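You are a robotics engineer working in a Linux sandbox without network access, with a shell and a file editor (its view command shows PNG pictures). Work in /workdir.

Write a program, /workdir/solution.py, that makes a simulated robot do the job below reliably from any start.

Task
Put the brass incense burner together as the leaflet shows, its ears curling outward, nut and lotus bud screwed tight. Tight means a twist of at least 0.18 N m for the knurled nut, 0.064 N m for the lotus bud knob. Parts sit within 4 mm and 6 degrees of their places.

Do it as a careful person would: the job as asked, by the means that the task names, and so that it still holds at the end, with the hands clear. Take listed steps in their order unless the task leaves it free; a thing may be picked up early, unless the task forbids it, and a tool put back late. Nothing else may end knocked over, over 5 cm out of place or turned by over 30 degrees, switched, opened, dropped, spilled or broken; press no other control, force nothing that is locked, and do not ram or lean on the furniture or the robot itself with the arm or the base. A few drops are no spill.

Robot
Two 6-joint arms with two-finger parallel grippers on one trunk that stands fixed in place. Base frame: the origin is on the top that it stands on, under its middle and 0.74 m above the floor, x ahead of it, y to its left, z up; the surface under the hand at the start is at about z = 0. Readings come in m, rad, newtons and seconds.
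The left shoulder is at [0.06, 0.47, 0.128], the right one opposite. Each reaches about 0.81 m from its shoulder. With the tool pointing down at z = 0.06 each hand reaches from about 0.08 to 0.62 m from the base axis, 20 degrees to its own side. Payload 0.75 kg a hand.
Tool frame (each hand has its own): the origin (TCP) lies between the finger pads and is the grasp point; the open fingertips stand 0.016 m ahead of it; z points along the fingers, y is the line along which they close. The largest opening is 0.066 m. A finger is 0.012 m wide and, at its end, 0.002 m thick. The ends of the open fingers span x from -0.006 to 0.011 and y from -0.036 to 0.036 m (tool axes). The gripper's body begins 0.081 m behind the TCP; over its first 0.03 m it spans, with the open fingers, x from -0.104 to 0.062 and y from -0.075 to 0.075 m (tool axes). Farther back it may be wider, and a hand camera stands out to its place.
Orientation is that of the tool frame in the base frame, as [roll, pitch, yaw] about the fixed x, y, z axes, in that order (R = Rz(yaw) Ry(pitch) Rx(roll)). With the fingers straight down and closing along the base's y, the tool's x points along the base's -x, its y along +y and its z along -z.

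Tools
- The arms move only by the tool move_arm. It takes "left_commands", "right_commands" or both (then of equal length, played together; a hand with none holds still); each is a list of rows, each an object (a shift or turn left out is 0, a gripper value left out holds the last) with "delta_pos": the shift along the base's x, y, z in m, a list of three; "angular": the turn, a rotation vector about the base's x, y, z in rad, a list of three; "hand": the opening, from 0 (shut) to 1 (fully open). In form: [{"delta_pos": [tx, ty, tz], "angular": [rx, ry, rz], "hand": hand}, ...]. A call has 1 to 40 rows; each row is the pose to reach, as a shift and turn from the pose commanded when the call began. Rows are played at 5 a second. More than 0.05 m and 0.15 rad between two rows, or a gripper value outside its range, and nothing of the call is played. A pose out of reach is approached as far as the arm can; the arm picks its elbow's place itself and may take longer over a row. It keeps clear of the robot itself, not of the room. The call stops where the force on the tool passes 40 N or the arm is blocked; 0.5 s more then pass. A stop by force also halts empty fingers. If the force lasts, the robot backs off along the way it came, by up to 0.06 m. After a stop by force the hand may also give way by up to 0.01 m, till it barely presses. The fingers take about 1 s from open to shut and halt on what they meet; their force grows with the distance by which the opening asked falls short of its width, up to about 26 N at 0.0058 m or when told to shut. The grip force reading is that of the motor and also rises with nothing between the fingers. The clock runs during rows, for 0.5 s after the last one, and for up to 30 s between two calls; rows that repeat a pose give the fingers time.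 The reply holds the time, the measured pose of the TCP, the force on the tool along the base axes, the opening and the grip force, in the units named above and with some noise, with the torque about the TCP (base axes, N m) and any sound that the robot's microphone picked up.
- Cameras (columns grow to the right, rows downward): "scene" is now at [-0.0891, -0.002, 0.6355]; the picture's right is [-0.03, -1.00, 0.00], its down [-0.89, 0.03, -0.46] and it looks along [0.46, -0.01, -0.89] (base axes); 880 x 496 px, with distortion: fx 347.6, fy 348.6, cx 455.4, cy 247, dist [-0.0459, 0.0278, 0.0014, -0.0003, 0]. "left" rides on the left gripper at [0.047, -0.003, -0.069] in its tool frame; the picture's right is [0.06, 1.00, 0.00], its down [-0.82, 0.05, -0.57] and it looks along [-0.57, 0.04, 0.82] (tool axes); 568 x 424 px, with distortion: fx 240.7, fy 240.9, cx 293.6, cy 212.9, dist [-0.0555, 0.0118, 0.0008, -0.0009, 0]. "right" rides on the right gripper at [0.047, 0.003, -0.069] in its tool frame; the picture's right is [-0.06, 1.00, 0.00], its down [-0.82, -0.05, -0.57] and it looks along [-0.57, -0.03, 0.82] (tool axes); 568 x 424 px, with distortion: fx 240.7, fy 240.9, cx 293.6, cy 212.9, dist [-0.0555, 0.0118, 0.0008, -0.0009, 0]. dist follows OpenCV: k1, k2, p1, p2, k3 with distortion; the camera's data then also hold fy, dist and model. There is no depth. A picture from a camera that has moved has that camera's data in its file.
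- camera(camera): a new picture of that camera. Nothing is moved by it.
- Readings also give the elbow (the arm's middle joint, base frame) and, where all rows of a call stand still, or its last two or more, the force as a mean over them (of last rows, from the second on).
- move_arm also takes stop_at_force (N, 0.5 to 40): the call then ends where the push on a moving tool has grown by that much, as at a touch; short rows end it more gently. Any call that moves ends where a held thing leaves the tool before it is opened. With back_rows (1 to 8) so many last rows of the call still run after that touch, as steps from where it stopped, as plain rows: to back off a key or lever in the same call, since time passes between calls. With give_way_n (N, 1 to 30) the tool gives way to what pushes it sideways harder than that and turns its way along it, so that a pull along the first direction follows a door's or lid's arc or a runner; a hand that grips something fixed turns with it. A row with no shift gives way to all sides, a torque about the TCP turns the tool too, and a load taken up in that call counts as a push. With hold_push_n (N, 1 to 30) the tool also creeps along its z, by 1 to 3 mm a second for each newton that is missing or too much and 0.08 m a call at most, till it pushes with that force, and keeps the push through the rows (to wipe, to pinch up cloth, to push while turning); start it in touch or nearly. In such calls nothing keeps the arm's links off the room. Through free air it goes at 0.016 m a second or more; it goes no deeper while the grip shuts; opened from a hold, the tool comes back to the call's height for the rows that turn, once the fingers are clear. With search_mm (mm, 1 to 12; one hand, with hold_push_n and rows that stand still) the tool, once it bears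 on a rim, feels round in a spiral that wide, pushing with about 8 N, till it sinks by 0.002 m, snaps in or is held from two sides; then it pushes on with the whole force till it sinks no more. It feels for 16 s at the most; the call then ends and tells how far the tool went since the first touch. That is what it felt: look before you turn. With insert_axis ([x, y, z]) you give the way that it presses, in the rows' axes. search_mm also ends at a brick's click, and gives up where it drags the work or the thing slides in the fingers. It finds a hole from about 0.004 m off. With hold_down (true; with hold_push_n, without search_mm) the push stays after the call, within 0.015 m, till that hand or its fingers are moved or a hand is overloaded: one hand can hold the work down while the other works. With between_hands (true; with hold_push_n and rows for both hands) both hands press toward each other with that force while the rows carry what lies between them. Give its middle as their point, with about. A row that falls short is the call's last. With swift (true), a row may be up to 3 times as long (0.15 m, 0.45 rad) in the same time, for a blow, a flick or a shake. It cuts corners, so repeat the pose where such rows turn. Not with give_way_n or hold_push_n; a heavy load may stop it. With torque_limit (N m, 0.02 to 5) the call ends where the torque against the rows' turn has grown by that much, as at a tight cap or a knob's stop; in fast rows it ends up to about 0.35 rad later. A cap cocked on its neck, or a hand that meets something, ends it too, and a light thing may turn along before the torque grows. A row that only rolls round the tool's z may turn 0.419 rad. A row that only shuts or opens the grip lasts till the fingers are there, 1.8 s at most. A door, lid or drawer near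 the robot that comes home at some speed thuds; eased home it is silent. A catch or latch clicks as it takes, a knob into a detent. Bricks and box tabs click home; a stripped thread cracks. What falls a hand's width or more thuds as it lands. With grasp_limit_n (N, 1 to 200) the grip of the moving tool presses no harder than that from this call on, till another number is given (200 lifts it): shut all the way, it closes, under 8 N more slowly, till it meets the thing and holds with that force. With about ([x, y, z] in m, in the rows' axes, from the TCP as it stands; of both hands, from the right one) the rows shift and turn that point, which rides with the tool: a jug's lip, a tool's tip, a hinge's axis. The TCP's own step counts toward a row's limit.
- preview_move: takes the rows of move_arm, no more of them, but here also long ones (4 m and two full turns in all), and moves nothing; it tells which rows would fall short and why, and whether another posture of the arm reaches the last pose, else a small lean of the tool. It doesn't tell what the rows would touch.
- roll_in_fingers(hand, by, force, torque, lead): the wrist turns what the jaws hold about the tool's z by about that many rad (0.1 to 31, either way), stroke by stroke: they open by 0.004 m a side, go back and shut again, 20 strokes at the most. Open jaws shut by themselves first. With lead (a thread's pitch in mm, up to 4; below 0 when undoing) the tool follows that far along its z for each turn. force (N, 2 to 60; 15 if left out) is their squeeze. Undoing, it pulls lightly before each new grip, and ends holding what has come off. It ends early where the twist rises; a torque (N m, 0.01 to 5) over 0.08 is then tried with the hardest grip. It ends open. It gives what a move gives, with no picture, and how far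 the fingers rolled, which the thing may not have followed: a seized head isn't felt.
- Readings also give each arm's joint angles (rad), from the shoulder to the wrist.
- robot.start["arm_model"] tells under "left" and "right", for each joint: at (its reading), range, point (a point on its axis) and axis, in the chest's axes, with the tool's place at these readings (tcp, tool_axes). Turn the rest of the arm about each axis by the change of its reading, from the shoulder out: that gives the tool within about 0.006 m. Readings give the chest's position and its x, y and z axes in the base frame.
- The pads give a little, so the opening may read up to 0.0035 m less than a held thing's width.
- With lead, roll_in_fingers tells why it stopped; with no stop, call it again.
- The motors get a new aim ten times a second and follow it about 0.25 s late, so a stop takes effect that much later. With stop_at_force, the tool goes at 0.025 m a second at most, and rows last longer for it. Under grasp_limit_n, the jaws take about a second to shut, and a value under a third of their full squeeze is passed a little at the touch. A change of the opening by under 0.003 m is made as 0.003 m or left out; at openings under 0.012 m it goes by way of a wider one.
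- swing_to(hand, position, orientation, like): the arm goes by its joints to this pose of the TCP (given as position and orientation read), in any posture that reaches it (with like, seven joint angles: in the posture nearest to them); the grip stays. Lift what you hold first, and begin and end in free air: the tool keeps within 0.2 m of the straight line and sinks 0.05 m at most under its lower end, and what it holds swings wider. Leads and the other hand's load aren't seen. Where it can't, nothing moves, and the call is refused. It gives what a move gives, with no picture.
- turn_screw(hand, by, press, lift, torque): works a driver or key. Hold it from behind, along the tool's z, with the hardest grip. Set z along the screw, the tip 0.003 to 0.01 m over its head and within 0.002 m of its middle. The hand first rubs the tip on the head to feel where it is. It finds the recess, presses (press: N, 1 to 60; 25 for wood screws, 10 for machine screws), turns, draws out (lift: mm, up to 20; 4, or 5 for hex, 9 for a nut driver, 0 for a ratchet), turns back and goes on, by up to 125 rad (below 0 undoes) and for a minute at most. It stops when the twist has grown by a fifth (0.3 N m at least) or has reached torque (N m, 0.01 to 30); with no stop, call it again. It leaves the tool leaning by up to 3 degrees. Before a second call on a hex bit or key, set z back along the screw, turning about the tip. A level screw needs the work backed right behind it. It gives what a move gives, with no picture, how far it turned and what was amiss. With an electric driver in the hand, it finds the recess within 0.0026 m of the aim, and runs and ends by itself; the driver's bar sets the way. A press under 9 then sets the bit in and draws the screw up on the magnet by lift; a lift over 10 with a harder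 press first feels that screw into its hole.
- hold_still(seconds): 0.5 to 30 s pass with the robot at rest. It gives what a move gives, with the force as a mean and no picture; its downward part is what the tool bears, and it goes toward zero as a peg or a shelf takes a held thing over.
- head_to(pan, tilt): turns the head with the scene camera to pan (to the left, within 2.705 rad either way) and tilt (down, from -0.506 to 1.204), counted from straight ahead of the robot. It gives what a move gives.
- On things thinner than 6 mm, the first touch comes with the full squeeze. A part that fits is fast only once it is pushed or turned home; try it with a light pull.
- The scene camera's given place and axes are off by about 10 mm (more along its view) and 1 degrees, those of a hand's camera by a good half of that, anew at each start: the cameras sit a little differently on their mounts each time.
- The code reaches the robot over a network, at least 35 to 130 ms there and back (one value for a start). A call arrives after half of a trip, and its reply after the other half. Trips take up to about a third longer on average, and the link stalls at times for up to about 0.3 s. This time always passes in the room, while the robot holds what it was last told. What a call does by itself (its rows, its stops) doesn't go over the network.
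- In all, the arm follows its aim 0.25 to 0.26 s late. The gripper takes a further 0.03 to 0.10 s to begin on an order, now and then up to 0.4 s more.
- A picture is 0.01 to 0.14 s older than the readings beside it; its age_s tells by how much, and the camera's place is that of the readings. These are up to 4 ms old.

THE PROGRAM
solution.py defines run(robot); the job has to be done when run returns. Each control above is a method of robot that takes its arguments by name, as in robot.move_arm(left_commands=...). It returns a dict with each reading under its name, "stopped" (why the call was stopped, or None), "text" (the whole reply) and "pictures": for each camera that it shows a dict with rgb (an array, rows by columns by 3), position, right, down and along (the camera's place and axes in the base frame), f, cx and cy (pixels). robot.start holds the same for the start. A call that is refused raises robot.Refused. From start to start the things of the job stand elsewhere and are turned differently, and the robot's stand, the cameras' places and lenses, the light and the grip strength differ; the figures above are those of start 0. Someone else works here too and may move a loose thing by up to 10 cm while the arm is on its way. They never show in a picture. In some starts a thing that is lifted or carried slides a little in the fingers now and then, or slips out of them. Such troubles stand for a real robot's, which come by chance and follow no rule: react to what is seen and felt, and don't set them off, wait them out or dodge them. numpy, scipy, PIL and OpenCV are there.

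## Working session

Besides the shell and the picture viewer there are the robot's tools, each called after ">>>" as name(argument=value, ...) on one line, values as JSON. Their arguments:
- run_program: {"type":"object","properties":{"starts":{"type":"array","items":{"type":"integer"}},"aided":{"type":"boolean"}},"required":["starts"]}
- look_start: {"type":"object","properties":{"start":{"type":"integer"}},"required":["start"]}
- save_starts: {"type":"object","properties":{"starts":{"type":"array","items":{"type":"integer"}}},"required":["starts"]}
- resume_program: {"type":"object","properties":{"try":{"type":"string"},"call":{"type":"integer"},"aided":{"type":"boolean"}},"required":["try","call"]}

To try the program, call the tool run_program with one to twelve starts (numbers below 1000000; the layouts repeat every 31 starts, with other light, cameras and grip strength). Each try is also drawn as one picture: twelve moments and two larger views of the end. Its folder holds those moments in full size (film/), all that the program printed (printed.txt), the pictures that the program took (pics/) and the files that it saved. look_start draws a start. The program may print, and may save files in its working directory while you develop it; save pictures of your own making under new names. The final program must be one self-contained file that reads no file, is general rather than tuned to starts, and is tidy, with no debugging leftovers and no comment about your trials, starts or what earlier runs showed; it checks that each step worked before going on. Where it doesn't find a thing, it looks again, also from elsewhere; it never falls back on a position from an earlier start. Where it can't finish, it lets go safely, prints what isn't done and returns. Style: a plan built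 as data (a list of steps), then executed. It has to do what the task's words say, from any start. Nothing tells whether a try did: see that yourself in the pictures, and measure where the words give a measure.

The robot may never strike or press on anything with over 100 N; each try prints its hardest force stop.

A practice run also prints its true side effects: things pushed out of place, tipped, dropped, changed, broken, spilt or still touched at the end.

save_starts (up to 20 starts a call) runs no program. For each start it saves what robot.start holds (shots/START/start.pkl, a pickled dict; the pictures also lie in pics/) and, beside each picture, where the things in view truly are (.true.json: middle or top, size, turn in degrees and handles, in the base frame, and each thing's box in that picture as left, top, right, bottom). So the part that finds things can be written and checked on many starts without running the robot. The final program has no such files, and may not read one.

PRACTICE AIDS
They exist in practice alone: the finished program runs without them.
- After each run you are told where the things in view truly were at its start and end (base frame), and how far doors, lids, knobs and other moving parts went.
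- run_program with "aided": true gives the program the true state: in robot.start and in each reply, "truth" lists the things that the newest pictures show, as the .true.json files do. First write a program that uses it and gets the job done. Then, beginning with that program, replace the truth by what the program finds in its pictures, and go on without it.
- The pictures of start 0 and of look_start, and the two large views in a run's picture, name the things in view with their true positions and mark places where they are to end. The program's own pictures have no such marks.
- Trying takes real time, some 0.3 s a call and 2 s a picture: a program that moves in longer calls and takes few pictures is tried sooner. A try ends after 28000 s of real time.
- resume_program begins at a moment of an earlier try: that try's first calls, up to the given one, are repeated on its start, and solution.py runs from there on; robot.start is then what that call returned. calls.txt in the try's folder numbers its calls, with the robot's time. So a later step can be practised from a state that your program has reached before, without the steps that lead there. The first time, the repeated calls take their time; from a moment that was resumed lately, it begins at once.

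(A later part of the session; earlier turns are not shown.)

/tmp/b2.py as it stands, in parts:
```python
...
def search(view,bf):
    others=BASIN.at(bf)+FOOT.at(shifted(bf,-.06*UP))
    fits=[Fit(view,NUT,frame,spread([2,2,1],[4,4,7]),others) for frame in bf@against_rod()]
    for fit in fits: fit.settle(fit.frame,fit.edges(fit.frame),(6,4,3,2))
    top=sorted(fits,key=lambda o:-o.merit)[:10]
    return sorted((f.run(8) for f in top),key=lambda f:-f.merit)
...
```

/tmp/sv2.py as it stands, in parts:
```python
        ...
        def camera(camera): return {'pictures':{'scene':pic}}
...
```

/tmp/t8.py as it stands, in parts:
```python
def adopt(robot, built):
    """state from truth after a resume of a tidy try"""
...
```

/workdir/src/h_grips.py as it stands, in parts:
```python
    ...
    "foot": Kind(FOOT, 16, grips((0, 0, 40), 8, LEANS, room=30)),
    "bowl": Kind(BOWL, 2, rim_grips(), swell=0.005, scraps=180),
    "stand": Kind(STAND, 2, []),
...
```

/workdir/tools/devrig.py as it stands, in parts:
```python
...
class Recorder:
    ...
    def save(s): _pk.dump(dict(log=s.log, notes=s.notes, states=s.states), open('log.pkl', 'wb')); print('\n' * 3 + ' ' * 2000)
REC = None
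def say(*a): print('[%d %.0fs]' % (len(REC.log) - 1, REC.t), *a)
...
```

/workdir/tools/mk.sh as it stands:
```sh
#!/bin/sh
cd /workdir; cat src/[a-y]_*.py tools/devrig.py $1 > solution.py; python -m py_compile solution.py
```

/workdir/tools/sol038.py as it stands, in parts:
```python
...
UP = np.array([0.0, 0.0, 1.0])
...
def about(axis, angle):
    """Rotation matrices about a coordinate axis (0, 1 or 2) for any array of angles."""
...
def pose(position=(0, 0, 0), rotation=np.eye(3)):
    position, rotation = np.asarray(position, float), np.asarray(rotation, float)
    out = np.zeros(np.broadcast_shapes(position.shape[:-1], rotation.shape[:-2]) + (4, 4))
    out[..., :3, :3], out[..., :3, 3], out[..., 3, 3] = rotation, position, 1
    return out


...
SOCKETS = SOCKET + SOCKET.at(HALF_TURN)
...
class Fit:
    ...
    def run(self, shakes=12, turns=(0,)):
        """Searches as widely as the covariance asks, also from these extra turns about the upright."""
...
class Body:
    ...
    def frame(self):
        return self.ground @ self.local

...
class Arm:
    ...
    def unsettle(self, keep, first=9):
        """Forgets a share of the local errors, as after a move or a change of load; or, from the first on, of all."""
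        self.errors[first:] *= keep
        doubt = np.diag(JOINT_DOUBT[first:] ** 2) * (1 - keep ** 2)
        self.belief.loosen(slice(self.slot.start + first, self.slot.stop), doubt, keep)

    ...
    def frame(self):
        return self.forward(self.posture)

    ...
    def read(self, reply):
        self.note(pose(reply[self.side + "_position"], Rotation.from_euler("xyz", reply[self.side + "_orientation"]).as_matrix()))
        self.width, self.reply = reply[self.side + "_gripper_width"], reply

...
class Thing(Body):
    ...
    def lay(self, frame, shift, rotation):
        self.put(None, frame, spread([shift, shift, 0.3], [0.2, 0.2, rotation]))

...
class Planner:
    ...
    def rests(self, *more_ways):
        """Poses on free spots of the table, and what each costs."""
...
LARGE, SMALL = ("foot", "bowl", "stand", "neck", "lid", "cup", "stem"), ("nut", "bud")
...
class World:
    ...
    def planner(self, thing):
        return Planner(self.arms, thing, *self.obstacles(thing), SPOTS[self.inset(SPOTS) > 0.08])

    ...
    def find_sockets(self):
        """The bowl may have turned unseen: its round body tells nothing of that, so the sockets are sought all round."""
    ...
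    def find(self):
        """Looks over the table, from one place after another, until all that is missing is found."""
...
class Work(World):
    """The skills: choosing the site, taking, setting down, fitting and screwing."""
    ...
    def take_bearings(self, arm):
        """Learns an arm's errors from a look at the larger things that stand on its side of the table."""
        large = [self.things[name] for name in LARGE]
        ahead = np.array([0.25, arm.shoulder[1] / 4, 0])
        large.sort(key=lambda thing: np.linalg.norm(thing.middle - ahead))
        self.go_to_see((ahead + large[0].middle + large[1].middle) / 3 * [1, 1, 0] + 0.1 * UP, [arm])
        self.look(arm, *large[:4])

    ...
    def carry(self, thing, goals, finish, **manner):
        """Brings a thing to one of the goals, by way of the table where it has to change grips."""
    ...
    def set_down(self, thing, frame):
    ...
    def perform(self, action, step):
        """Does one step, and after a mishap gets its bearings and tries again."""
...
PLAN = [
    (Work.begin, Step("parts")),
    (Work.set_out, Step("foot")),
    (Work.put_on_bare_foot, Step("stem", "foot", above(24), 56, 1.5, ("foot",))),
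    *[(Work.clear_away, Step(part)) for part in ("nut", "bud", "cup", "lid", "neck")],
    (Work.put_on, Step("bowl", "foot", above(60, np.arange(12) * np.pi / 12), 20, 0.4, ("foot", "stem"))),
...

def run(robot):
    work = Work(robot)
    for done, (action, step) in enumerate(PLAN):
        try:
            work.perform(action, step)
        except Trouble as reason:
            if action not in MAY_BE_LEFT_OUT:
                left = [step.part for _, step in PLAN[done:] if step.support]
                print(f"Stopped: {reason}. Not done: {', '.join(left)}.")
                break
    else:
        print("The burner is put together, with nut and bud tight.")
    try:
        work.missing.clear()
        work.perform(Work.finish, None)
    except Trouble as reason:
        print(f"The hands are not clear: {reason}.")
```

```bash
cd /workdir; python - <<'E'
s=open('/tmp/t8.py').read()
head=s[:s.index('def run(robot):')]
open('/tmp/t9.py','w').write(head+'''def run(robot):
    built = ('stem', 'bowl', 'nut', 'first ear', 'second ear')
    w = adopt(robot, built); T = w.things; neck = T['neck']
    w.missing = [T[n] for n in LARGE + SMALL if n not in (*built, 'foot', 'stand')]
    T['stand'].lay(pose(np.array(REC.truth['stand']['centre']) * [1, 1, 0], about(2, np.radians(REC.truth['stand']['yaw']))), 3, 5)
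    w.find()
    for arm in w.arms: w.take_bearings(arm)
    w.find_sockets()
    k = [i for i, (a, s) in enumerate(PLAN) if s.part == 'neck' and s.support][0]
    reach = Work.reach_for
    Work.reach_for = lambda self, arm, th, held, op, marks: reach(self, arm, th, held, op, marks[-1:])
    spots = [(.27, -.40), (.3, .15), (.33, -.15), (.12, .22), (.1, -.2), (.38, .0), (.33, .2), (.3, -.3)]
    t0 = _time.time()
    try:
        for n, spot in enumerate(spots):
            say('TRIAL', n, '%.0f' % (_time.time() - t0))
            w.perform(Work.put_on, replace(PLAN[k][1], watched=n % 2 == 1))
            REC.camera(camera='scene'); say('RESULT', n, REC.truth['neck']['centre'], REC.truth['neck']['tilt'], REC.truth['bowl']['centre'], 'bowl tilt %.1f' % np.degrees(np.arccos(T['bowl'].frame[2, 2])))
            REC.save()
            if _time.time() - t0 > 780 or n == len(spots) - 1: break
            neck.seated = False; neck.failed.clear()
            def goals():
                f, c = w.planner(neck).rests(); return f, c + 60 * np.linalg.norm(f[:, :2, 3] - spot, axis=1)
            w.perform(lambda self, _: self.carry(neck, goals, lambda m: self.set_down(neck, m.end)), None)
            neck.hollows.clear()
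            for arm in w.arms: arm.unsettle(.5)
    except Trouble: say('GIVEN UP')
    except Exception: say('CRASH', _tb.format_exc()[-900:])
    REC.save()
''')
E
sh tools/mk.sh /tmp/t9.py
```

```text
(no output)
```

>>> resume_program(try="038_start208", call=378, aided=true)

```text
start 208: the program ran to its end; ended at 1149 s after 409 calls; force stops 0; side effects: none; picture: runs/039_start208/film.png
truly, at the start (base frame, m): burner foot middle [0.273, -0.109, 0.04], turned 173.0 degrees; burner stem middle [0.154, -0.122, 0.018], turned 1.0 degrees; burner bowl middle [0.351, 0.142, 0.028], turned -115.0 degrees; burner ear middle [0.218, 0.287, 0.05], turned -95.0 degrees; burner ear middle [0.226, 0.365, 0.05], turned 85.0 degrees; burner neck middle [0.27, -0.418, 0.014], turned -177.0 degrees; copper ash cup middle [0.097, -0.287, 0.018], turned 145.0 degrees; burner lid middle [0.449, -0.25, 0.037], turned 47.0 degrees; knurled nut middle [0.283, -0.257, 0.013], turned 157.0 degrees; lotus bud knob middle [0.178, 0.15, 0.013], turned 21.0 degrees; leaflet middle [0.636, -0.057, 0.133], turned -93.0 degrees; ear stand middle [0.222, 0.326, 0.014], turned -95.0 degrees
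truly, at the end (base frame, m): burner foot middle [0.198, 0.022, 0.04], turned 164.0 degrees; burner stem middle [0.198, 0.022, 0.042], turned -1.0 degrees; burner bowl middle [0.198, 0.021, 0.088], turned -162.0 degrees; burner ear middle [0.278, 0.046, 0.122], turned 18.0 degrees; burner ear middle [0.118, -0.004, 0.122], turned -162.0 degrees; burner neck middle [0.197, 0.022, 0.123], turned -67.0 degrees; copper ash cup middle [0.097, -0.287, 0.018], turned 145.0 degrees; burner lid middle [0.449, -0.25, 0.037], turned 47.0 degrees; knurled nut middle [0.198, 0.022, 0.083], turned -119.0 degrees; lotus bud knob middle [-0.005, 0.175, 0.021], turned -159.0 degrees; ear stand middle [0.222, 0.327, 0.014], turned -95.0 degrees; leaflet middle [0.636, -0.057, 0.133], turned -93.0 degrees
```

```bash
cd /workdir; grep -a -E "TRIAL|RESULT|TAKE|FIT IN|WATCHER|lower from 11|TROUBLE|LOSE|!!|CRASH|GIVEN|SOCKETS" runs/039_start208/printed.txt | cut -c1-190
```

```text
[11 616s] SOCKETS from -159.3
[15 619s] SOCKETS to -160.1 -162.0
[15 619s] TRIAL 0 0
[16 619s] TAKE neck right pitch -15 cost 0.3 final
[27 634s] FIT IN neck
[39 653s]   lower from 11.4 to -8.0: at 8.4 side [-0.   0.6] F [ 0.  -0.7  1.3]
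[47 661s]   lower from 11.4 to -8.0: at 2.5 side [0.4 0.9] F [4.  5.3 9.8]
[53 666s] RESULT 0 [0.198, 0.022, 0.123] 0 [0.198, 0.021, 0.088] bowl tilt 0.6
[54 666s] TAKE neck right pitch -15 cost 1.2 final
[79 703s] TRIAL 1 146
[80 703s] TAKE neck right pitch -15 cost 0.3 final
[91 713s] FIT IN neck
[96 730s] WATCHER [-64.2 211.6 107.6]
[110 742s]   lower from 11.4 to -8.0: at -0.1 side [0.1 1.1] F [ 4.9  7.3 13.7]
[119 754s] RESULT 1 [0.198, 0.022, 0.123] 0 [0.198, 0.021, 0.088] bowl tilt 3.1
[120 754s] TAKE neck left pitch 3 cost 2.0 final
[145 800s] TRIAL 2 320
[146 800s] TAKE neck left pitch 0 cost 0.1 final
[157 810s] FIT IN neck
[171 831s]   lower from 11.4 to -8.0: at 4.6 side [0.5 0.8] F [-3.3  9.4 -1.8]
[181 841s]   lower from 11.4 to -8.0: at 1.0 side [0.2 0.2] F [ 2.  -5.9 15. ]
[187 846s] RESULT 2 [0.198, 0.021, 0.123] 0 [0.198, 0.021, 0.088] bowl tilt 1.7
[188 846s] TAKE neck right pitch 14 cost 0.7 final
[213 889s] TRIAL 3 479
[214 889s] TAKE neck right pitch 15 cost 0.2 final
[225 899s] FIT IN neck
[230 916s] WATCHER [ 88.9 172.3  84.5]
[240 924s]   lower from 11.4 to -8.0: at 4.5 side [0.9 1.2] F [-0.3 -2.2  6. ]
[251 935s]   lower from 11.4 to -8.0: at 0.1 side [0.3 0.3] F [ 1.6  2.5 16.5]
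[260 950s] RESULT 3 [0.198, 0.022, 0.123] 0 [0.198, 0.021, 0.088] bowl tilt 0.9
[261 950s] TAKE neck left pitch 1 cost 1.8 final
[287 994s] TRIAL 4 671
[288 994s] TAKE neck left pitch 0 cost 0.0 final
[300 1005s] FIT IN neck
[314 1025s]   lower from 11.4 to -8.0: at 0.8 side [-0.1  0.7] F [ 3.2 -8.7 13.4]
[320 1029s] RESULT 4 [0.197, 0.021, 0.123] 0 [0.198, 0.021, 0.088] bowl tilt 0.8
[321 1029s] TAKE neck right pitch -1 cost 2.6 final
[346 1078s] TRIAL 5 815
[347 1078s] TAKE neck right pitch 0 cost 0.2 final
[359 1089s] FIT IN neck
[364 1106s] WATCHER [ 145.4 -167.4  102.6]
[375 1115s]   lower from 11.4 to -8.0: at 4.8 side [-0.1  0.9] F [ 5.5 17.3  4.7]
[384 1123s]   lower from 11.4 to -8.0: at 5.2 side [-0.2  1.3] F [ 5.1 16.4  3.2]
[397 1136s]   lower from 11.4 to -8.0: at -1.2 side [-0.8 -1. ] F [ 2.4  3.4 12.7]
[406 1149s] RESULT 5 [0.197, 0.022, 0.123] 0 [0.198, 0.021, 0.088] bowl tilt 0.6
```

```bash
cd /workdir; grep -a -E "TRIAL|fit [lr] bowl|neck err.*bowl err|lower from 11" runs/039_start208/printed.txt | cut -c1-130 | awk '/TRIAL 0/,/TRIAL 3/'
```

```text
[15 619s] TRIAL 0 0
[29 642s]    fit r bowl q 0.62 n 377 s 1 [-0.1 -2.4 -0.1] [-0.5  0.3  0.2]
[29 642s]        neck err [-1.2 -2.7  2.7] tilt 2 | bowl err [-1.2 -1.3  0.2] tilt 0
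[32 645s]    fit r bowl q 0.57 n 64 s 26 [1.  0.4 1.8] [-3.6  0.1 -0.1]
[32 645s]        neck err [-0.7 -1.2  3.4] tilt 2 | bowl err [-1.2 -1.3  0.2] tilt 0
[37 650s]    fit r bowl q 0.58 n 75 s 37 [ 0.8 -0.4  1.1] [-4.3 -0.4 -0.3]
[37 650s]        neck err [-0.4 -1.3  2.9] tilt 2 | bowl err [-1.2 -1.3  0.2] tilt 0
[39 653s]   lower from 11.4 to -8.0: at 8.4 side [-0.   0.6] F [ 0.  -0.7  1.3]
[43 656s]    fit r bowl q 0.60 n 72 s 40 [ 0.8 -0.4  1.1] [-4.6 -0.1 -0.3]
[43 656s]        neck err [-0.8 -1.2  3.3] tilt 2 | bowl err [-1.2 -1.3  0.2] tilt 0
[47 661s]   lower from 11.4 to -8.0: at 2.5 side [0.4 0.9] F [4.  5.3 9.8]
[52 666s]    fit r bowl q 0.42 n 264 s 5 [0.7 0.7 2.1] [-1.4  0.3 -0.1]
[79 703s] TRIAL 1 146
[93 721s]    fit r bowl q 0.63 n 390 s 1 [-0.5 -1.3 -0.4] [0.1 0.2 0.1]
[93 721s]        neck err [-1.1 -1.9  3.4] tilt 2 | bowl err [-1.8 -1.5  0.2] tilt 0
[97 730s]    fit r bowl q 0.55 n 56 s 35 [0.6 1.  1.2] [-3.8 -0.2  0.4]
[98 730s]    fit l bowl q 0.41 n 265 s 19 [-13.2  -3.6  -5.1] [ 2.  -0.6 -1.6]
[103 735s]    fit r bowl q 0.57 n 81 s 41 [ 0.5 -1.6  1.1] [-3.7 -1.8 -0.9]
[104 735s]    fit l bowl q 0.43 n 254 s 5 [-1.1 -1.1 -1.1] [ 1.2 -0.4 -0.2]
[110 742s]   lower from 11.4 to -8.0: at -0.1 side [0.1 1.1] F [ 4.9  7.3 13.7]
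[111 742s]    fit r bowl q 0.40 n 205 s 44 [ 0.4 -0.4  0.6] [-4.5 -0.7 -0.1]
[112 742s]    fit l bowl q 0.39 n 170 s 9 [ 0.1 -1.2 -0.1] [ 2.5  0.1 -0.1]
[117 748s]    fit l bowl q 0.38 n 161 s 8 [ 0.3 -0.7  0.1] [ 2.5 -0.2  0.1]
[145 800s] TRIAL 2 320
[159 817s]    fit l bowl q 0.43 n 267 s 2 [ 1.   1.2 -1.8] [ 0.5  0.2 -0.7]
[159 817s]        neck err [ 1.7 -1.3  3.4] tilt 2 | bowl err [ 1.6 -4.5  0.9] tilt 0
[164 822s]    fit l bowl q 0.39 n 65 s 2 [1.1 1.8 1.3] [-0.1  0.4 -0.3]
[164 822s]        neck err [ 2.2 -2.9  2.3] tilt 1 | bowl err [ 1.9 -4.3  1. ] tilt 0
[168 826s]    fit l bowl q 0.42 n 103 s 1 [0.3 0.8 1.5] [ 0.4  0.1 -0.1]
[168 826s]        neck err [ 2.  -2.8  3.2] tilt 1 | bowl err [ 2.  -4.3  1. ] tilt 0
[171 831s]   lower from 11.4 to -8.0: at 4.6 side [0.5 0.8] F [-3.3  9.4 -1.8]
[177 836s]    fit l bowl q 0.45 n 103 s 0 [0.1 0.4 0.8] [ 0.4 -0.1 -0. ]
[177 836s]        neck err [ 2.4 -2.9  2.7] tilt 1 | bowl err [ 2.1 -4.3  1. ] tilt 0
[181 841s]   lower from 11.4 to -8.0: at 1.0 side [0.2 0.2] F [ 2.  -5.9 15. ]
[186 846s]    fit l bowl q 0.48 n 162 s 1 [0.4 0.7 0.2] [ 0.4  0.4 -0.2]
[213 889s] TRIAL 3 479
```

```bash
cd /workdir; python - <<'E'
import glob,re,collections,numpy as np
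n=collections.defaultdict(list)
for f in sorted(glob.glob('/workdir/runs/02[5-9]*/printed.txt')+glob.glob('/workdir/runs/03*/printed.txt')):
    cur='-'; first=False
    for l in open(f,errors='ignore'):
        m=re.search(r'(FIT IN|TAKE|SET DOWN|SOCKETS from|== mark [a-z_]+) ?(\w*)',l)
        if m and 'mark in' not in l: cur=m.group(1)+' '+(m.group(2) if not m.group(2).isdigit() else ''); first=True
        m=re.search(r'fit ([lr]) bowl q ([\d.]+) n (\d+) s (\d+) (.*)',l)
        if m:
            if float(m.group(2))>.25 and int(m.group(3))>25: n[cur+(' first' if first else '')].append((int(m.group(3)),int(m.group(4))))
            first=False
for k,v in sorted(n.items()):
    a=np.array(v); b=(a[:,0]>=180)&(a[:,0]<240); print(k,len(a),'in 180..240:',b.sum(),'newly rejected',[tuple(map(int,x)) for x in a[b&(a[:,1]>8)]])
E
```

```text
- 6 in 180..240: 0 newly rejected []
== mark begin parts 8 in 180..240: 0 newly rejected []
== mark begin parts first 32 in 180..240: 6 newly rejected []
== mark lost  1 in 180..240: 0 newly rejected []
== mark lost  first 2 in 180..240: 0 newly rejected []
== mark put_on nut 11 in 180..240: 2 newly rejected [(234, 10)]
== mark put_on nut first 2 in 180..240: 0 newly rejected []
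== mark tighten nut 49 in 180..240: 2 newly rejected []
== mark tighten nut first 45 in 180..240: 0 newly rejected []
FIT IN bowl 159 in 180..240: 2 newly rejected []
FIT IN bowl first 47 in 180..240: 2 newly rejected []
FIT IN first 357 in 180..240: 62 newly rejected []
FIT IN first first 45 in 180..240: 0 newly rejected []
FIT IN neck 141 in 180..240: 20 newly rejected [(205, 44)]
FIT IN neck first 45 in 180..240: 6 newly rejected []
FIT IN nut 428 in 180..240: 5 newly rejected []
FIT IN nut first 46 in 180..240: 0 newly rejected []
FIT IN second 325 in 180..240: 23 newly rejected [(222, 9)]
FIT IN second first 42 in 180..240: 2 newly rejected []
SOCKETS from  163 in 180..240: 17 newly rejected []
SOCKETS from  first 164 in 180..240: 17 newly rejected [(182, 22)]
TAKE bowl 208 in 180..240: 4 newly rejected []
TAKE bowl first 52 in 180..240: 0 newly rejected []
TAKE nut 18 in 180..240: 0 newly rejected []
TAKE nut first 8 in 180..240: 0 newly rejected []
```

```bash
cd /workdir; sed -i 's/scraps=180/scraps=220/' src/h_grips.py; cat src/[a-y]_*.py > solution.py; python -c "import solution; print('ok')"; diff tools/sol038.py solution.py; cp solution.py tools/sol040.py; timeout 120 python tools/plansim.py "[5]" 2>&1 | tail -3 | cut -c1-300; md5sum solution.py
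```

```text
ok
744c744
<         self.parent = self.local = None
---
>         self.parent = self.local = self.placing = None
747c747
<         self.parent, self.local = parent, local
---
>         self.parent, self.local, self.placing = parent, local, (parent, local, covariance)
1004c1004,1005
<     its distance, swell the share by which it looks larger than its shape."""
---
>     its distance, swell the share by which it looks larger than its shape. A fit on fewer edge points than scraps
>     may confirm its pose, but not overturn it."""
1012a1014
>     scraps: int = 0
1051c1053
<     "bowl": Kind(BOWL, 2, rim_grips(), swell=0.005),
---
>     "bowl": Kind(BOWL, 2, rim_grips(), swell=0.005, scraps=220),
1493a1496,1497
>         if surprise > 8 and fit.count < thing.kind.scraps:
>             return False
1729c1733,1734
<         """Gives a thing the patch that its silhouette matches best, if that is well enough."""
---
>         """Gives a thing the patch that its silhouette matches best, if that is well enough.
>         What merely rests on it is taken to sit as it was put there."""
1730a1736,1738
>         for rider in riders:
>             if rider.name not in SMALL:
>                 rider.put(*rider.placing)
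5 stem:r-15(0) bowl:l+0(8) nut:r+0(11),r-39,r+0 ear:l+30(5),W79/220 ear:l+0(10),W86/250 neck:r+0(0) cup:r+0(0) lid:l+30(1) bud:l+45(14),r+50,r+0 26s
80b722a52667b8ceac671c15adffca5f  solution.py
```

>>> run_program(starts=[208,213,214,215,216,217,218,219,220,221,222,223], aided=false)

```text
start 208: the program ran to its end; ended at 981 s after 656 calls; force stops 0; side effects: none; picture: runs/040_start208/film.png
truly, at the start (base frame, m): burner foot middle [0.273, -0.109, 0.04], turned 173.0 degrees; burner stem middle [0.154, -0.122, 0.018], turned 1.0 degrees; burner bowl middle [0.351, 0.142, 0.028], turned -115.0 degrees; burner ear middle [0.218, 0.287, 0.05], turned -95.0 degrees; burner ear middle [0.226, 0.365, 0.05], turned 85.0 degrees; burner neck middle [0.27, -0.418, 0.014], turned -177.0 degrees; copper ash cup middle [0.097, -0.287, 0.018], turned 145.0 degrees; burner lid middle [0.449, -0.25, 0.037], turned 47.0 degrees; knurled nut middle [0.283, -0.257, 0.013], turned 157.0 degrees; lotus bud knob middle [0.178, 0.15, 0.013], turned 21.0 degrees; leaflet middle [0.636, -0.057, 0.133], turned -93.0 degrees; ear stand middle [0.222, 0.326, 0.014], turned -95.0 degrees
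truly, at the end (base frame, m): burner foot middle [0.192, 0.023, 0.04], turned 149.0 degrees; burner bowl middle [0.192, 0.023, 0.088], turned -140.0 degrees; burner ear middle [0.257, 0.076, 0.122], turned 40.0 degrees; burner ear middle [0.128, -0.031, 0.122], turned -140.0 degrees; burner neck middle [0.193, 0.022, 0.123], turned 133.0 degrees; burner lid middle [0.194, 0.021, 0.156], turned -72.0 degrees; lotus bud knob middle [0.194, 0.021, 0.203], turned 113.0 degrees; ear stand middle [0.223, 0.322, 0.014], turned -95.0 degrees
The burner is put together, with nut and bud tight.

start 213: the program ran to its end; ended at 1049 s after 670 calls; force stops 0; side effects: none; picture: runs/040_start213/film.png
truly, at the start (base frame, m): burner foot middle [0.2, -0.065, 0.04], turned -171.0 degrees; burner stem middle [0.186, -0.2, 0.018], turned 176.0 degrees; burner bowl middle [0.124, 0.155, 0.028], turned 67.0 degrees; burner ear middle [0.251, 0.294, 0.05], turned -75.0 degrees; burner ear middle [0.233, 0.37, 0.05], turned 105.0 degrees; burner neck middle [0.416, -0.205, 0.014], turned 129.0 degrees; copper ash cup middle [0.271, -0.245, 0.018], turned 66.0 degrees; burner lid middle [0.363, 0.147, 0.037], turned 22.0 degrees; knurled nut middle [0.273, -0.347, 0.013], turned -32.0 degrees; lotus bud knob middle [0.366, -0.337, 0.013], turned -154.0 degrees; ear stand middle [0.242, 0.332, 0.014], turned -75.0 degrees; leaflet middle [0.629, 0.025, 0.133], turned -90.0 degrees
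truly, at the end (base frame, m): burner foot middle [0.201, -0.067, 0.04], turned -173.0 degrees; burner bowl middle [0.201, -0.067, 0.088], turned 67.0 degrees; burner ear middle [0.234, 0.01, 0.122], turned 67.0 degrees; burner ear middle [0.167, -0.144, 0.122], turned -113.0 degrees; burner neck middle [0.201, -0.068, 0.123], turned 135.0 degrees; burner lid middle [0.203, -0.068, 0.156], turned -103.0 degrees; lotus bud knob middle [0.203, -0.068, 0.203], turned 57.0 degrees; ear stand middle [0.242, 0.332, 0.014], turned -74.0 degrees
The burner is put together, with nut and bud tight.

start 214: the program ran to its end; ended at 920 s after 601 calls; force stops 0; side effects: none; picture: runs/040_start214/film.png
truly, at the start (base frame, m): burner foot middle [0.304, -0.071, 0.04], turned -88.0 degrees; burner stem middle [0.266, -0.421, 0.018], turned 44.0 degrees; burner bowl middle [0.21, 0.092, 0.028], turned 170.0 degrees; burner ear middle [0.258, 0.342, 0.05], turned -83.0 degrees; burner ear middle [0.25, 0.42, 0.05], turned 97.0 degrees; burner neck middle [0.333, -0.263, 0.014], turned -105.0 degrees; copper ash cup middle [0.063, -0.295, 0.018], turned 0.0 degrees; burner lid middle [0.464, 0.052, 0.037], turned 30.0 degrees; knurled nut middle [0.132, -0.101, 0.013], turned -91.0 degrees; lotus bud knob middle [0.365, 0.167, 0.013], turned -84.0 degrees; leaflet middle [0.653, -0.079, 0.133], turned -89.0 degrees; ear stand middle [0.254, 0.381, 0.014], turned -83.0 degrees
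truly, at the end (base frame, m): burner foot middle [0.263, -0.054, 0.04], turned -98.0 degrees; burner bowl middle [0.262, -0.053, 0.088], turned 132.0 degrees; burner ear middle [0.207, 0.01, 0.122], turned 132.0 degrees; burner ear middle [0.318, -0.116, 0.122], turned -48.0 degrees; burner neck middle [0.262, -0.053, 0.123], turned -89.0 degrees; burner lid middle [0.262, -0.051, 0.156], turned -150.0 degrees; lotus bud knob middle [0.262, -0.051, 0.203], turned -112.0 degrees; ear stand middle [0.256, 0.379, 0.014], turned -82.0 degrees
The burner is put together, with nut and bud tight.

start 215: the program ran to its end; ended at 1213 s after 749 calls; force stops 0; side effects: none; picture: runs/040_start215/film.png
truly, at the start (base frame, m): burner foot middle [0.157, -0.054, 0.04], turned 44.0 degrees; burner stem middle [0.186, 0.133, 0.018], turned -51.0 degrees; burner bowl middle [0.232, 0.281, 0.028], turned 18.0 degrees; burner ear middle [0.22, 0.401, 0.05], turned -88.0 degrees; burner ear middle [0.219, 0.479, 0.05], turned 92.0 degrees; burner neck middle [0.394, -0.183, 0.014], turned -32.0 degrees; copper ash cup middle [0.169, -0.269, 0.018], turned 118.0 degrees; burner lid middle [0.425, 0.27, 0.037], turned 102.0 degrees; knurled nut middle [0.026, -0.202, 0.013], turned 106.0 degrees; lotus bud knob middle [0.349, 0.155, 0.013], turned -134.0 degrees; leaflet middle [0.612, -0.031, 0.133], turned -85.0 degrees; ear stand middle [0.219, 0.44, 0.014], turned -88.0 degrees
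truly, at the end (base frame, m): burner foot middle [0.165, -0.064, 0.04], turned 32.0 degrees; burner stem middle [0.164, -0.064, 0.042], turned -88.0 degrees; burner bowl middle [0.165, -0.064, 0.088], turned 33.0 degrees; burner ear middle [0.236, -0.019, 0.122], turned 33.0 degrees; burner ear middle [0.094, -0.109, 0.122], turned -147.0 degrees; burner neck middle [0.164, -0.064, 0.123], turned -10.0 degrees; burner lid middle [0.163, -0.062, 0.156], turned -129.0 degrees; lotus bud knob middle [0.163, -0.062, 0.203], turned -60.0 degrees; ear stand middle [0.219, 0.443, 0.014], turned -88.0 degrees
The burner is put together, with nut and bud tight.

start 216: the program ran to its end; ended at 956 s after 615 calls; force stops 0; side effects: none; picture: runs/040_start216/film.png
truly, at the start (base frame, m): burner foot middle [0.136, -0.227, 0.04], turned 85.0 degrees; burner stem middle [0.19, 0.424, 0.018], turned 2.0 degrees; burner bowl middle [0.395, 0.044, 0.028], turned -63.0 degrees; burner ear middle [0.339, -0.224, 0.05], turned 128.0 degrees; burner ear middle [0.386, -0.287, 0.05], turned -52.0 degrees; burner neck middle [0.039, 0.237, 0.014], turned 104.0 degrees; copper ash cup middle [0.167, 0.269, 0.018], turned 140.0 degrees; burner lid middle [0.143, 0.04, 0.037], turned -100.0 degrees; knurled nut middle [0.271, 0.24, 0.013], turned 73.0 degrees; lotus bud knob middle [0.251, 0.156, 0.013], turned -124.0 degrees; ear stand middle [0.363, -0.255, 0.014], turned 128.0 degrees
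truly, at the end (base frame, m): burner foot middle [0.137, -0.229, 0.04], turned 82.0 degrees; burner bowl middle [0.137, -0.229, 0.088], turned -62.0 degrees; burner ear middle [0.099, -0.155, 0.122], turned 118.0 degrees; burner ear middle [0.176, -0.303, 0.122], turned -62.0 degrees; burner neck middle [0.137, -0.228, 0.123], turned 176.0 degrees; burner lid middle [0.137, -0.227, 0.156], turned 134.0 degrees; lotus bud knob middle [0.137, -0.227, 0.203], turned -123.0 degrees; ear stand middle [0.36, -0.257, 0.014], turned 127.0 degrees
The burner is put together, with nut and bud tight.

start 217: the program ran to its end; ended at 952 s after 595 calls; force stops 0; side effects: none; picture: runs/040_start217/film.png
truly, at the start (base frame, m): burner foot middle [0.181, -0.047, 0.04], turned 111.0 degrees; burner stem middle [0.399, -0.427, 0.018], turned 64.0 degrees; burner bowl middle [0.182, 0.143, 0.028], turned -93.0 degrees; burner ear middle [0.187, 0.3, 0.05], turned -102.0 degrees; burner ear middle [0.204, 0.377, 0.05], turned 78.0 degrees; burner neck middle [0.337, -0.226, 0.014], turned -102.0 degrees; copper ash cup middle [0.282, -0.368, 0.018], turned 109.0 degrees; burner lid middle [0.456, 0.251, 0.037], turned 105.0 degrees; knurled nut middle [0.108, -0.239, 0.013], turned -2.0 degrees; lotus bud knob middle [0.424, 0.134, 0.013], turned -170.0 degrees; leaflet middle [0.58, -0.165, 0.133], turned -94.0 degrees; ear stand middle [0.195, 0.339, 0.014], turned -102.0 degrees
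truly, at the end (base frame, m): burner foot middle [0.181, -0.046, 0.04], turned 110.0 degrees; burner stem middle [0.181, -0.047, 0.042], turned -114.0 degrees; burner bowl middle [0.181, -0.046, 0.088], turned -120.0 degrees; burner ear middle [0.223, 0.026, 0.122], turned 60.0 degrees; burner ear middle [0.138, -0.118, 0.122], turned -120.0 degrees; burner neck middle [0.18, -0.045, 0.123], turned -64.0 degrees; burner lid middle [0.18, -0.044, 0.156], turned -42.0 degrees; lotus bud knob middle [0.18, -0.044, 0.203], turned 1.0 degrees; ear stand middle [0.196, 0.339, 0.014], turned -101.0 degrees; leaflet middle [0.58, -0.165, 0.133], turned -94.0 degrees
The burner is put together, with nut and bud tight.

start 218: the program ran to its end; ended at 940 s after 650 calls; force stops 0; side effects: none; picture: runs/040_start218/film.png
truly, at the start (base frame, m): burner foot middle [0.229, 0.051, 0.04], turned 95.0 degrees; burner stem middle [0.338, 0.167, 0.018], turned -99.0 degrees; burner bowl middle [0.233, -0.147, 0.028], turned 43.0 degrees; burner ear middle [0.348, -0.319, 0.05], turned 109.0 degrees; burner ear middle [0.373, -0.393, 0.05], turned -71.0 degrees; burner neck middle [0.046, 0.211, 0.014], turned -108.0 degrees; copper ash cup middle [0.285, 0.342, 0.018], turned 11.0 degrees; burner lid middle [0.077, -0.137, 0.037], turned 78.0 degrees; knurled nut middle [0.17, 0.173, 0.013], turned -153.0 degrees; lotus bud knob middle [0.356, 0.084, 0.013], turned -64.0 degrees; ear stand middle [0.36, -0.356, 0.014], turned 109.0 degrees
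truly, at the end (base frame, m): burner foot middle [0.207, 0.056, 0.04], turned 74.0 degrees; burner bowl middle [0.207, 0.056, 0.088], turned 11.0 degrees; burner ear middle [0.124, 0.039, 0.122], turned -169.0 degrees; burner ear middle [0.289, 0.072, 0.122], turned 11.0 degrees; burner neck middle [0.207, 0.055, 0.123], turned -92.0 degrees; burner lid middle [0.207, 0.054, 0.156], turned 173.0 degrees; lotus bud knob middle [0.207, 0.054, 0.203], turned 62.0 degrees; ear stand middle [0.36, -0.356, 0.014], turned 109.0 degrees
The burner is put together, with nut and bud tight.

start 219: the program ran to its end; ended at 915 s after 613 calls; force stops 0; side effects: none; picture: runs/040_start219/film.png
truly, at the start (base frame, m): burner foot middle [0.213, 0.104, 0.04], turned 106.0 degrees; burner stem middle [0.315, 0.308, 0.018], turned -140.0 degrees; burner bowl middle [0.131, -0.112, 0.028], turned 88.0 degrees; burner ear middle [0.294, -0.246, 0.05], turned 76.0 degrees; burner ear middle [0.274, -0.322, 0.05], turned -104.0 degrees; burner neck middle [0.039, 0.148, 0.014], turned 99.0 degrees; copper ash cup middle [0.172, 0.353, 0.018], turned 72.0 degrees; burner lid middle [0.059, -0.269, 0.037], turned 159.0 degrees; knurled nut middle [0.032, 0.343, 0.013], turned 111.0 degrees; lotus bud knob middle [0.303, -0.045, 0.013], turned 133.0 degrees; ear stand middle [0.284, -0.284, 0.014], turned 76.0 degrees
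truly, at the end (base frame, m): burner foot middle [0.214, 0.053, 0.04], turned 105.0 degrees; burner bowl middle [0.214, 0.052, 0.088], turned 40.0 degrees; burner ear middle [0.279, 0.105, 0.122], turned 40.0 degrees; burner ear middle [0.149, -0.001, 0.122], turned -140.0 degrees; burner neck middle [0.214, 0.051, 0.123], turned -179.0 degrees; burner lid middle [0.214, 0.05, 0.156], turned -160.0 degrees; lotus bud knob middle [0.214, 0.05, 0.203], turned 8.0 degrees; ear stand middle [0.283, -0.286, 0.014], turned 78.0 degrees
The burner is put together, with nut and bud tight.

start 220: the program ran to its end; ended at 1144 s after 767 calls; force stops 0; side effects: none; picture: runs/040_start220/film.png
truly, at the start (base frame, m): burner foot middle [0.289, -0.048, 0.04], turned -96.0 degrees; burner stem middle [0.147, -0.097, 0.018], turned 158.0 degrees; burner bowl middle [0.141, 0.132, 0.028], turned -12.0 degrees; burner ear middle [0.308, 0.164, 0.05], turned -91.0 degrees; burner ear middle [0.31, 0.242, 0.05], turned 89.0 degrees; burner neck middle [0.34, -0.337, 0.014], turned 34.0 degrees; copper ash cup middle [0.154, -0.32, 0.018], turned 57.0 degrees; burner lid middle [0.424, 0.198, 0.037], turned -75.0 degrees; knurled nut middle [0.18, 0.016, 0.013], turned -65.0 degrees; lotus bud knob middle [0.067, -0.129, 0.013], turned 6.0 degrees; ear stand middle [0.309, 0.203, 0.014], turned -91.0 degrees; leaflet middle [0.592, -0.152, 0.133], turned -92.0 degrees
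truly, at the end (base frame, m): burner foot middle [0.281, 0.055, 0.04], turned -96.0 degrees; burner bowl middle [0.281, 0.055, 0.088], turned 7.0 degrees; burner ear middle [0.365, 0.065, 0.122], turned 7.0 degrees; burner ear middle [0.198, 0.044, 0.122], turned -173.0 degrees; burner neck middle [0.281, 0.056, 0.123], turned 83.0 degrees; burner lid middle [0.28, 0.057, 0.156], turned -63.0 degrees; lotus bud knob middle [0.28, 0.057, 0.203], turned 18.0 degrees; ear stand middle [0.309, 0.2, 0.014], turned -90.0 degrees; leaflet middle [0.592, -0.152, 0.133], turned -92.0 degrees
The burner is put together, with nut and bud tight.

start 221: the program ran to its end; ended at 1060 s after 693 calls; force stops 0; side effects: none; picture: runs/040_start221/film.png
truly, at the start (base frame, m): burner foot middle [0.156, -0.043, 0.04], turned 47.0 degrees; burner stem middle [0.012, -0.318, 0.018], turned 128.0 degrees; burner bowl middle [0.168, 0.193, 0.028], turned 14.0 degrees; burner ear middle [0.2, 0.319, 0.05], turned -87.0 degrees; burner ear middle [0.196, 0.396, 0.05], turned 93.0 degrees; burner neck middle [0.331, -0.198, 0.014], turned -76.0 degrees; copper ash cup middle [0.199, -0.208, 0.018], turned 45.0 degrees; burner lid middle [0.353, 0.228, 0.037], turned -60.0 degrees; knurled nut middle [0.33, 0.016, 0.013], turned 35.0 degrees; lotus bud knob middle [0.301, -0.299, 0.013], turned -126.0 degrees; leaflet middle [0.552, 0.082, 0.133], turned -88.0 degrees; ear stand middle [0.198, 0.357, 0.014], turned -87.0 degrees
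truly, at the end (base frame, m): burner foot middle [0.142, -0.035, 0.04], turned 33.0 degrees; burner bowl middle [0.142, -0.035, 0.088], turned 58.0 degrees; burner ear middle [0.187, 0.036, 0.122], turned 58.0 degrees; burner ear middle [0.097, -0.106, 0.122], turned -122.0 degrees; burner neck middle [0.141, -0.034, 0.123], turned -64.0 degrees; burner lid middle [0.141, -0.036, 0.156], turned -82.0 degrees; lotus bud knob middle [0.141, -0.036, 0.203], turned 158.0 degrees; ear stand middle [0.199, 0.356, 0.014], turned -86.0 degrees
The burner is put together, with nut and bud tight.

start 222: the program ran to its end; ended at 981 s after 643 calls; force stops 0; side effects: none; picture: runs/040_start222/film.png
truly, at the start (base frame, m): burner foot middle [0.275, -0.044, 0.04], turned -86.0 degrees; burner stem middle [0.113, 0.011, 0.018], turned 49.0 degrees; burner bowl middle [0.298, 0.142, 0.028], turned -90.0 degrees; burner ear middle [0.133, 0.236, 0.05], turned -52.0 degrees; burner ear middle [0.086, 0.299, 0.05], turned 128.0 degrees; burner neck middle [0.276, -0.31, 0.014], turned 128.0 degrees; copper ash cup middle [0.289, -0.477, 0.018], turned -119.0 degrees; burner lid middle [0.444, 0.199, 0.037], turned 14.0 degrees; knurled nut middle [0.112, -0.107, 0.013], turned 153.0 degrees; lotus bud knob middle [0.461, -0.025, 0.013], turned 100.0 degrees; leaflet middle [0.647, -0.02, 0.133], turned -91.0 degrees; ear stand middle [0.11, 0.267, 0.014], turned -52.0 degrees
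truly, at the end (base frame, m): burner foot middle [0.228, -0.033, 0.04], turned -90.0 degrees; burner bowl middle [0.229, -0.034, 0.088], turned -134.0 degrees; burner ear middle [0.17, -0.093, 0.122], turned -134.0 degrees; burner ear middle [0.288, 0.026, 0.122], turned 46.0 degrees; burner neck middle [0.23, -0.034, 0.123], turned 155.0 degrees; burner lid middle [0.231, -0.035, 0.156], turned -64.0 degrees; lotus bud knob middle [0.231, -0.035, 0.203], turned 108.0 degrees; ear stand middle [0.11, 0.264, 0.014], turned -52.0 degrees
The burner is put together, with nut and bud tight.

start 223: the program ran to its end; ended at 1056 s after 693 calls; force stops 0; side effects: none; picture: runs/040_start223/film.png
truly, at the start (base frame, m): burner foot middle [0.184, -0.092, 0.04], turned -97.0 degrees; burner stem middle [0.319, -0.001, 0.018], turned -53.0 degrees; burner bowl middle [0.156, 0.183, 0.028], turned 1.0 degrees; burner ear middle [0.345, 0.338, 0.05], turned -57.0 degrees; burner ear middle [0.304, 0.405, 0.05], turned 123.0 degrees; burner neck middle [0.453, -0.315, 0.014], turned -162.0 degrees; copper ash cup middle [0.253, -0.248, 0.018], turned 34.0 degrees; burner lid middle [0.328, 0.152, 0.037], turned -44.0 degrees; knurled nut middle [0.288, -0.354, 0.013], turned -115.0 degrees; lotus bud knob middle [0.45, -0.118, 0.013], turned 58.0 degrees; leaflet middle [0.623, 0.002, 0.133], turned -99.0 degrees; ear stand middle [0.324, 0.372, 0.014], turned -57.0 degrees
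truly, at the end (base frame, m): burner foot middle [0.179, 0.018, 0.04], turned -110.0 degrees; burner bowl middle [0.179, 0.017, 0.088], turned 37.0 degrees; burner ear middle [0.246, 0.067, 0.122], turned 37.0 degrees; burner ear middle [0.111, -0.032, 0.122], turned -143.0 degrees; burner neck middle [0.178, 0.018, 0.123], turned -148.0 degrees; burner lid middle [0.178, 0.019, 0.156], turned -143.0 degrees; lotus bud knob middle [0.178, 0.019, 0.203], turned -94.0 degrees; ear stand middle [0.327, 0.37, 0.014], turned -56.0 degrees
The burner is put together, with nut and bud tight.
```

```bash
cd /workdir; cmp solution.py tools/sol040.py && cmp solution.py runs/040_start223/solution.py && echo same
cat > /tmp/z1.py <<'E'
import glob,re,cv2,numpy as np
ends=[]
for d in sorted(glob.glob('/workdir/runs/040_*')):
    C=[l.split() for l in open(d+'/calls.txt')]; s=''.join({'swing_to':'S','move_arm':'m','camera':'c'}.get(c[-1],'h') for c in C)
    pics=sorted(glob.glob(d+'/pics/*.png'),key=lambda f:int(f.split('/')[-1].split('_')[0])); pics=[p for p in pics if not p.split('/')[-1].startswith('000')]
    out=[]
    for m in re.finditer(r'Sm{1,4}S(m{1,4}S)*',s):
        if m.end()<len(s)-6:
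            k=s[:m.start()].count('c'); out.append((m.start()+1,C[m.start()][1],[p.split('/')[-1][:-4] for p in pics[k-1:k+2]]))
    print(d[-3:],len(pics),s.count('c'),'heads',s.count('h'),out)
E
python /tmp/z1.py
```

```text
same
208 158 158 heads 0 []
213 177 177 heads 0 [(64, '104.5', ['074_left', '089_scene', '090_scene']), (154, '258.1', ['177_right', '190_scene', '191_scene']), (177, '299.2', ['202_right', '216_scene', '217_scene'])]
214 160 160 heads 0 []
215 196 196 heads 0 [(165, '273.4', ['188_right', '200_scene', '201_scene']), (341, '572.5', ['376_right', '385_scene', '387_right']), (380, '652.1', ['416_right', '427_left', '438_left'])]
216 163 163 heads 0 []
217 155 155 heads 0 []
218 153 153 heads 0 []
219 161 161 heads 0 []
220 200 200 heads 0 [(66, '103.8', ['078_right', '091_scene', '092_scene']), (94, '144.2', ['109_left', '119_scene', '122_left']), (155, '238.2', ['177_left', '192_scene', '193_scene'])]
221 166 166 heads 0 []
222 166 166 heads 0 [(408, '625.4', ['446_left', '455_scene', '456_scene'])]
223 162 162 heads 0 [(25, '46.5', ['026_right', '040_scene', '044_left'])]
```

```bash
cd /workdir; cat > /tmp/z2.py <<'E'
import glob,cv2,numpy as np,sys
def P(s): return sorted(glob.glob('/workdir/runs/040_start%d/pics/*.png'%s),key=lambda f:int(f.split('/')[-1].split('_')[0]))
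def im(f,s):
    a=cv2.imread(f); a=a[40:400,200:700] if 'scene' in f else a[::-1,::-1]
    a=cv2.resize(a,(380,284)).copy(); cv2.putText(a,'%d %s'%(s,f.split('/')[-1][:-4]),(5,18),0,.55,(255,255,255),2); return a
ev=[(213,'074_left'),(213,'177_right'),(213,'202_right'),(215,'188_right'),(215,'376_right'),(215,'416_right'),(220,'078_right'),(220,'109_left'),(220,'177_left'),(222,'446_left'),(223,'026_right')]
rows=[]
for s,n in ev:
    p=P(s); k=[i for i,f in enumerate(p) if n in f][0]; rows.append(np.hstack([im(p[j],s) for j in (k-1,k,k+1,k+3)]))
cv2.imwrite('/tmp/o1.png',np.vstack(rows[:6])); cv2.imwrite('/tmp/o2.png',np.vstack(rows[6:]))
E
python /tmp/z2.py
```

```text
(no output)
```

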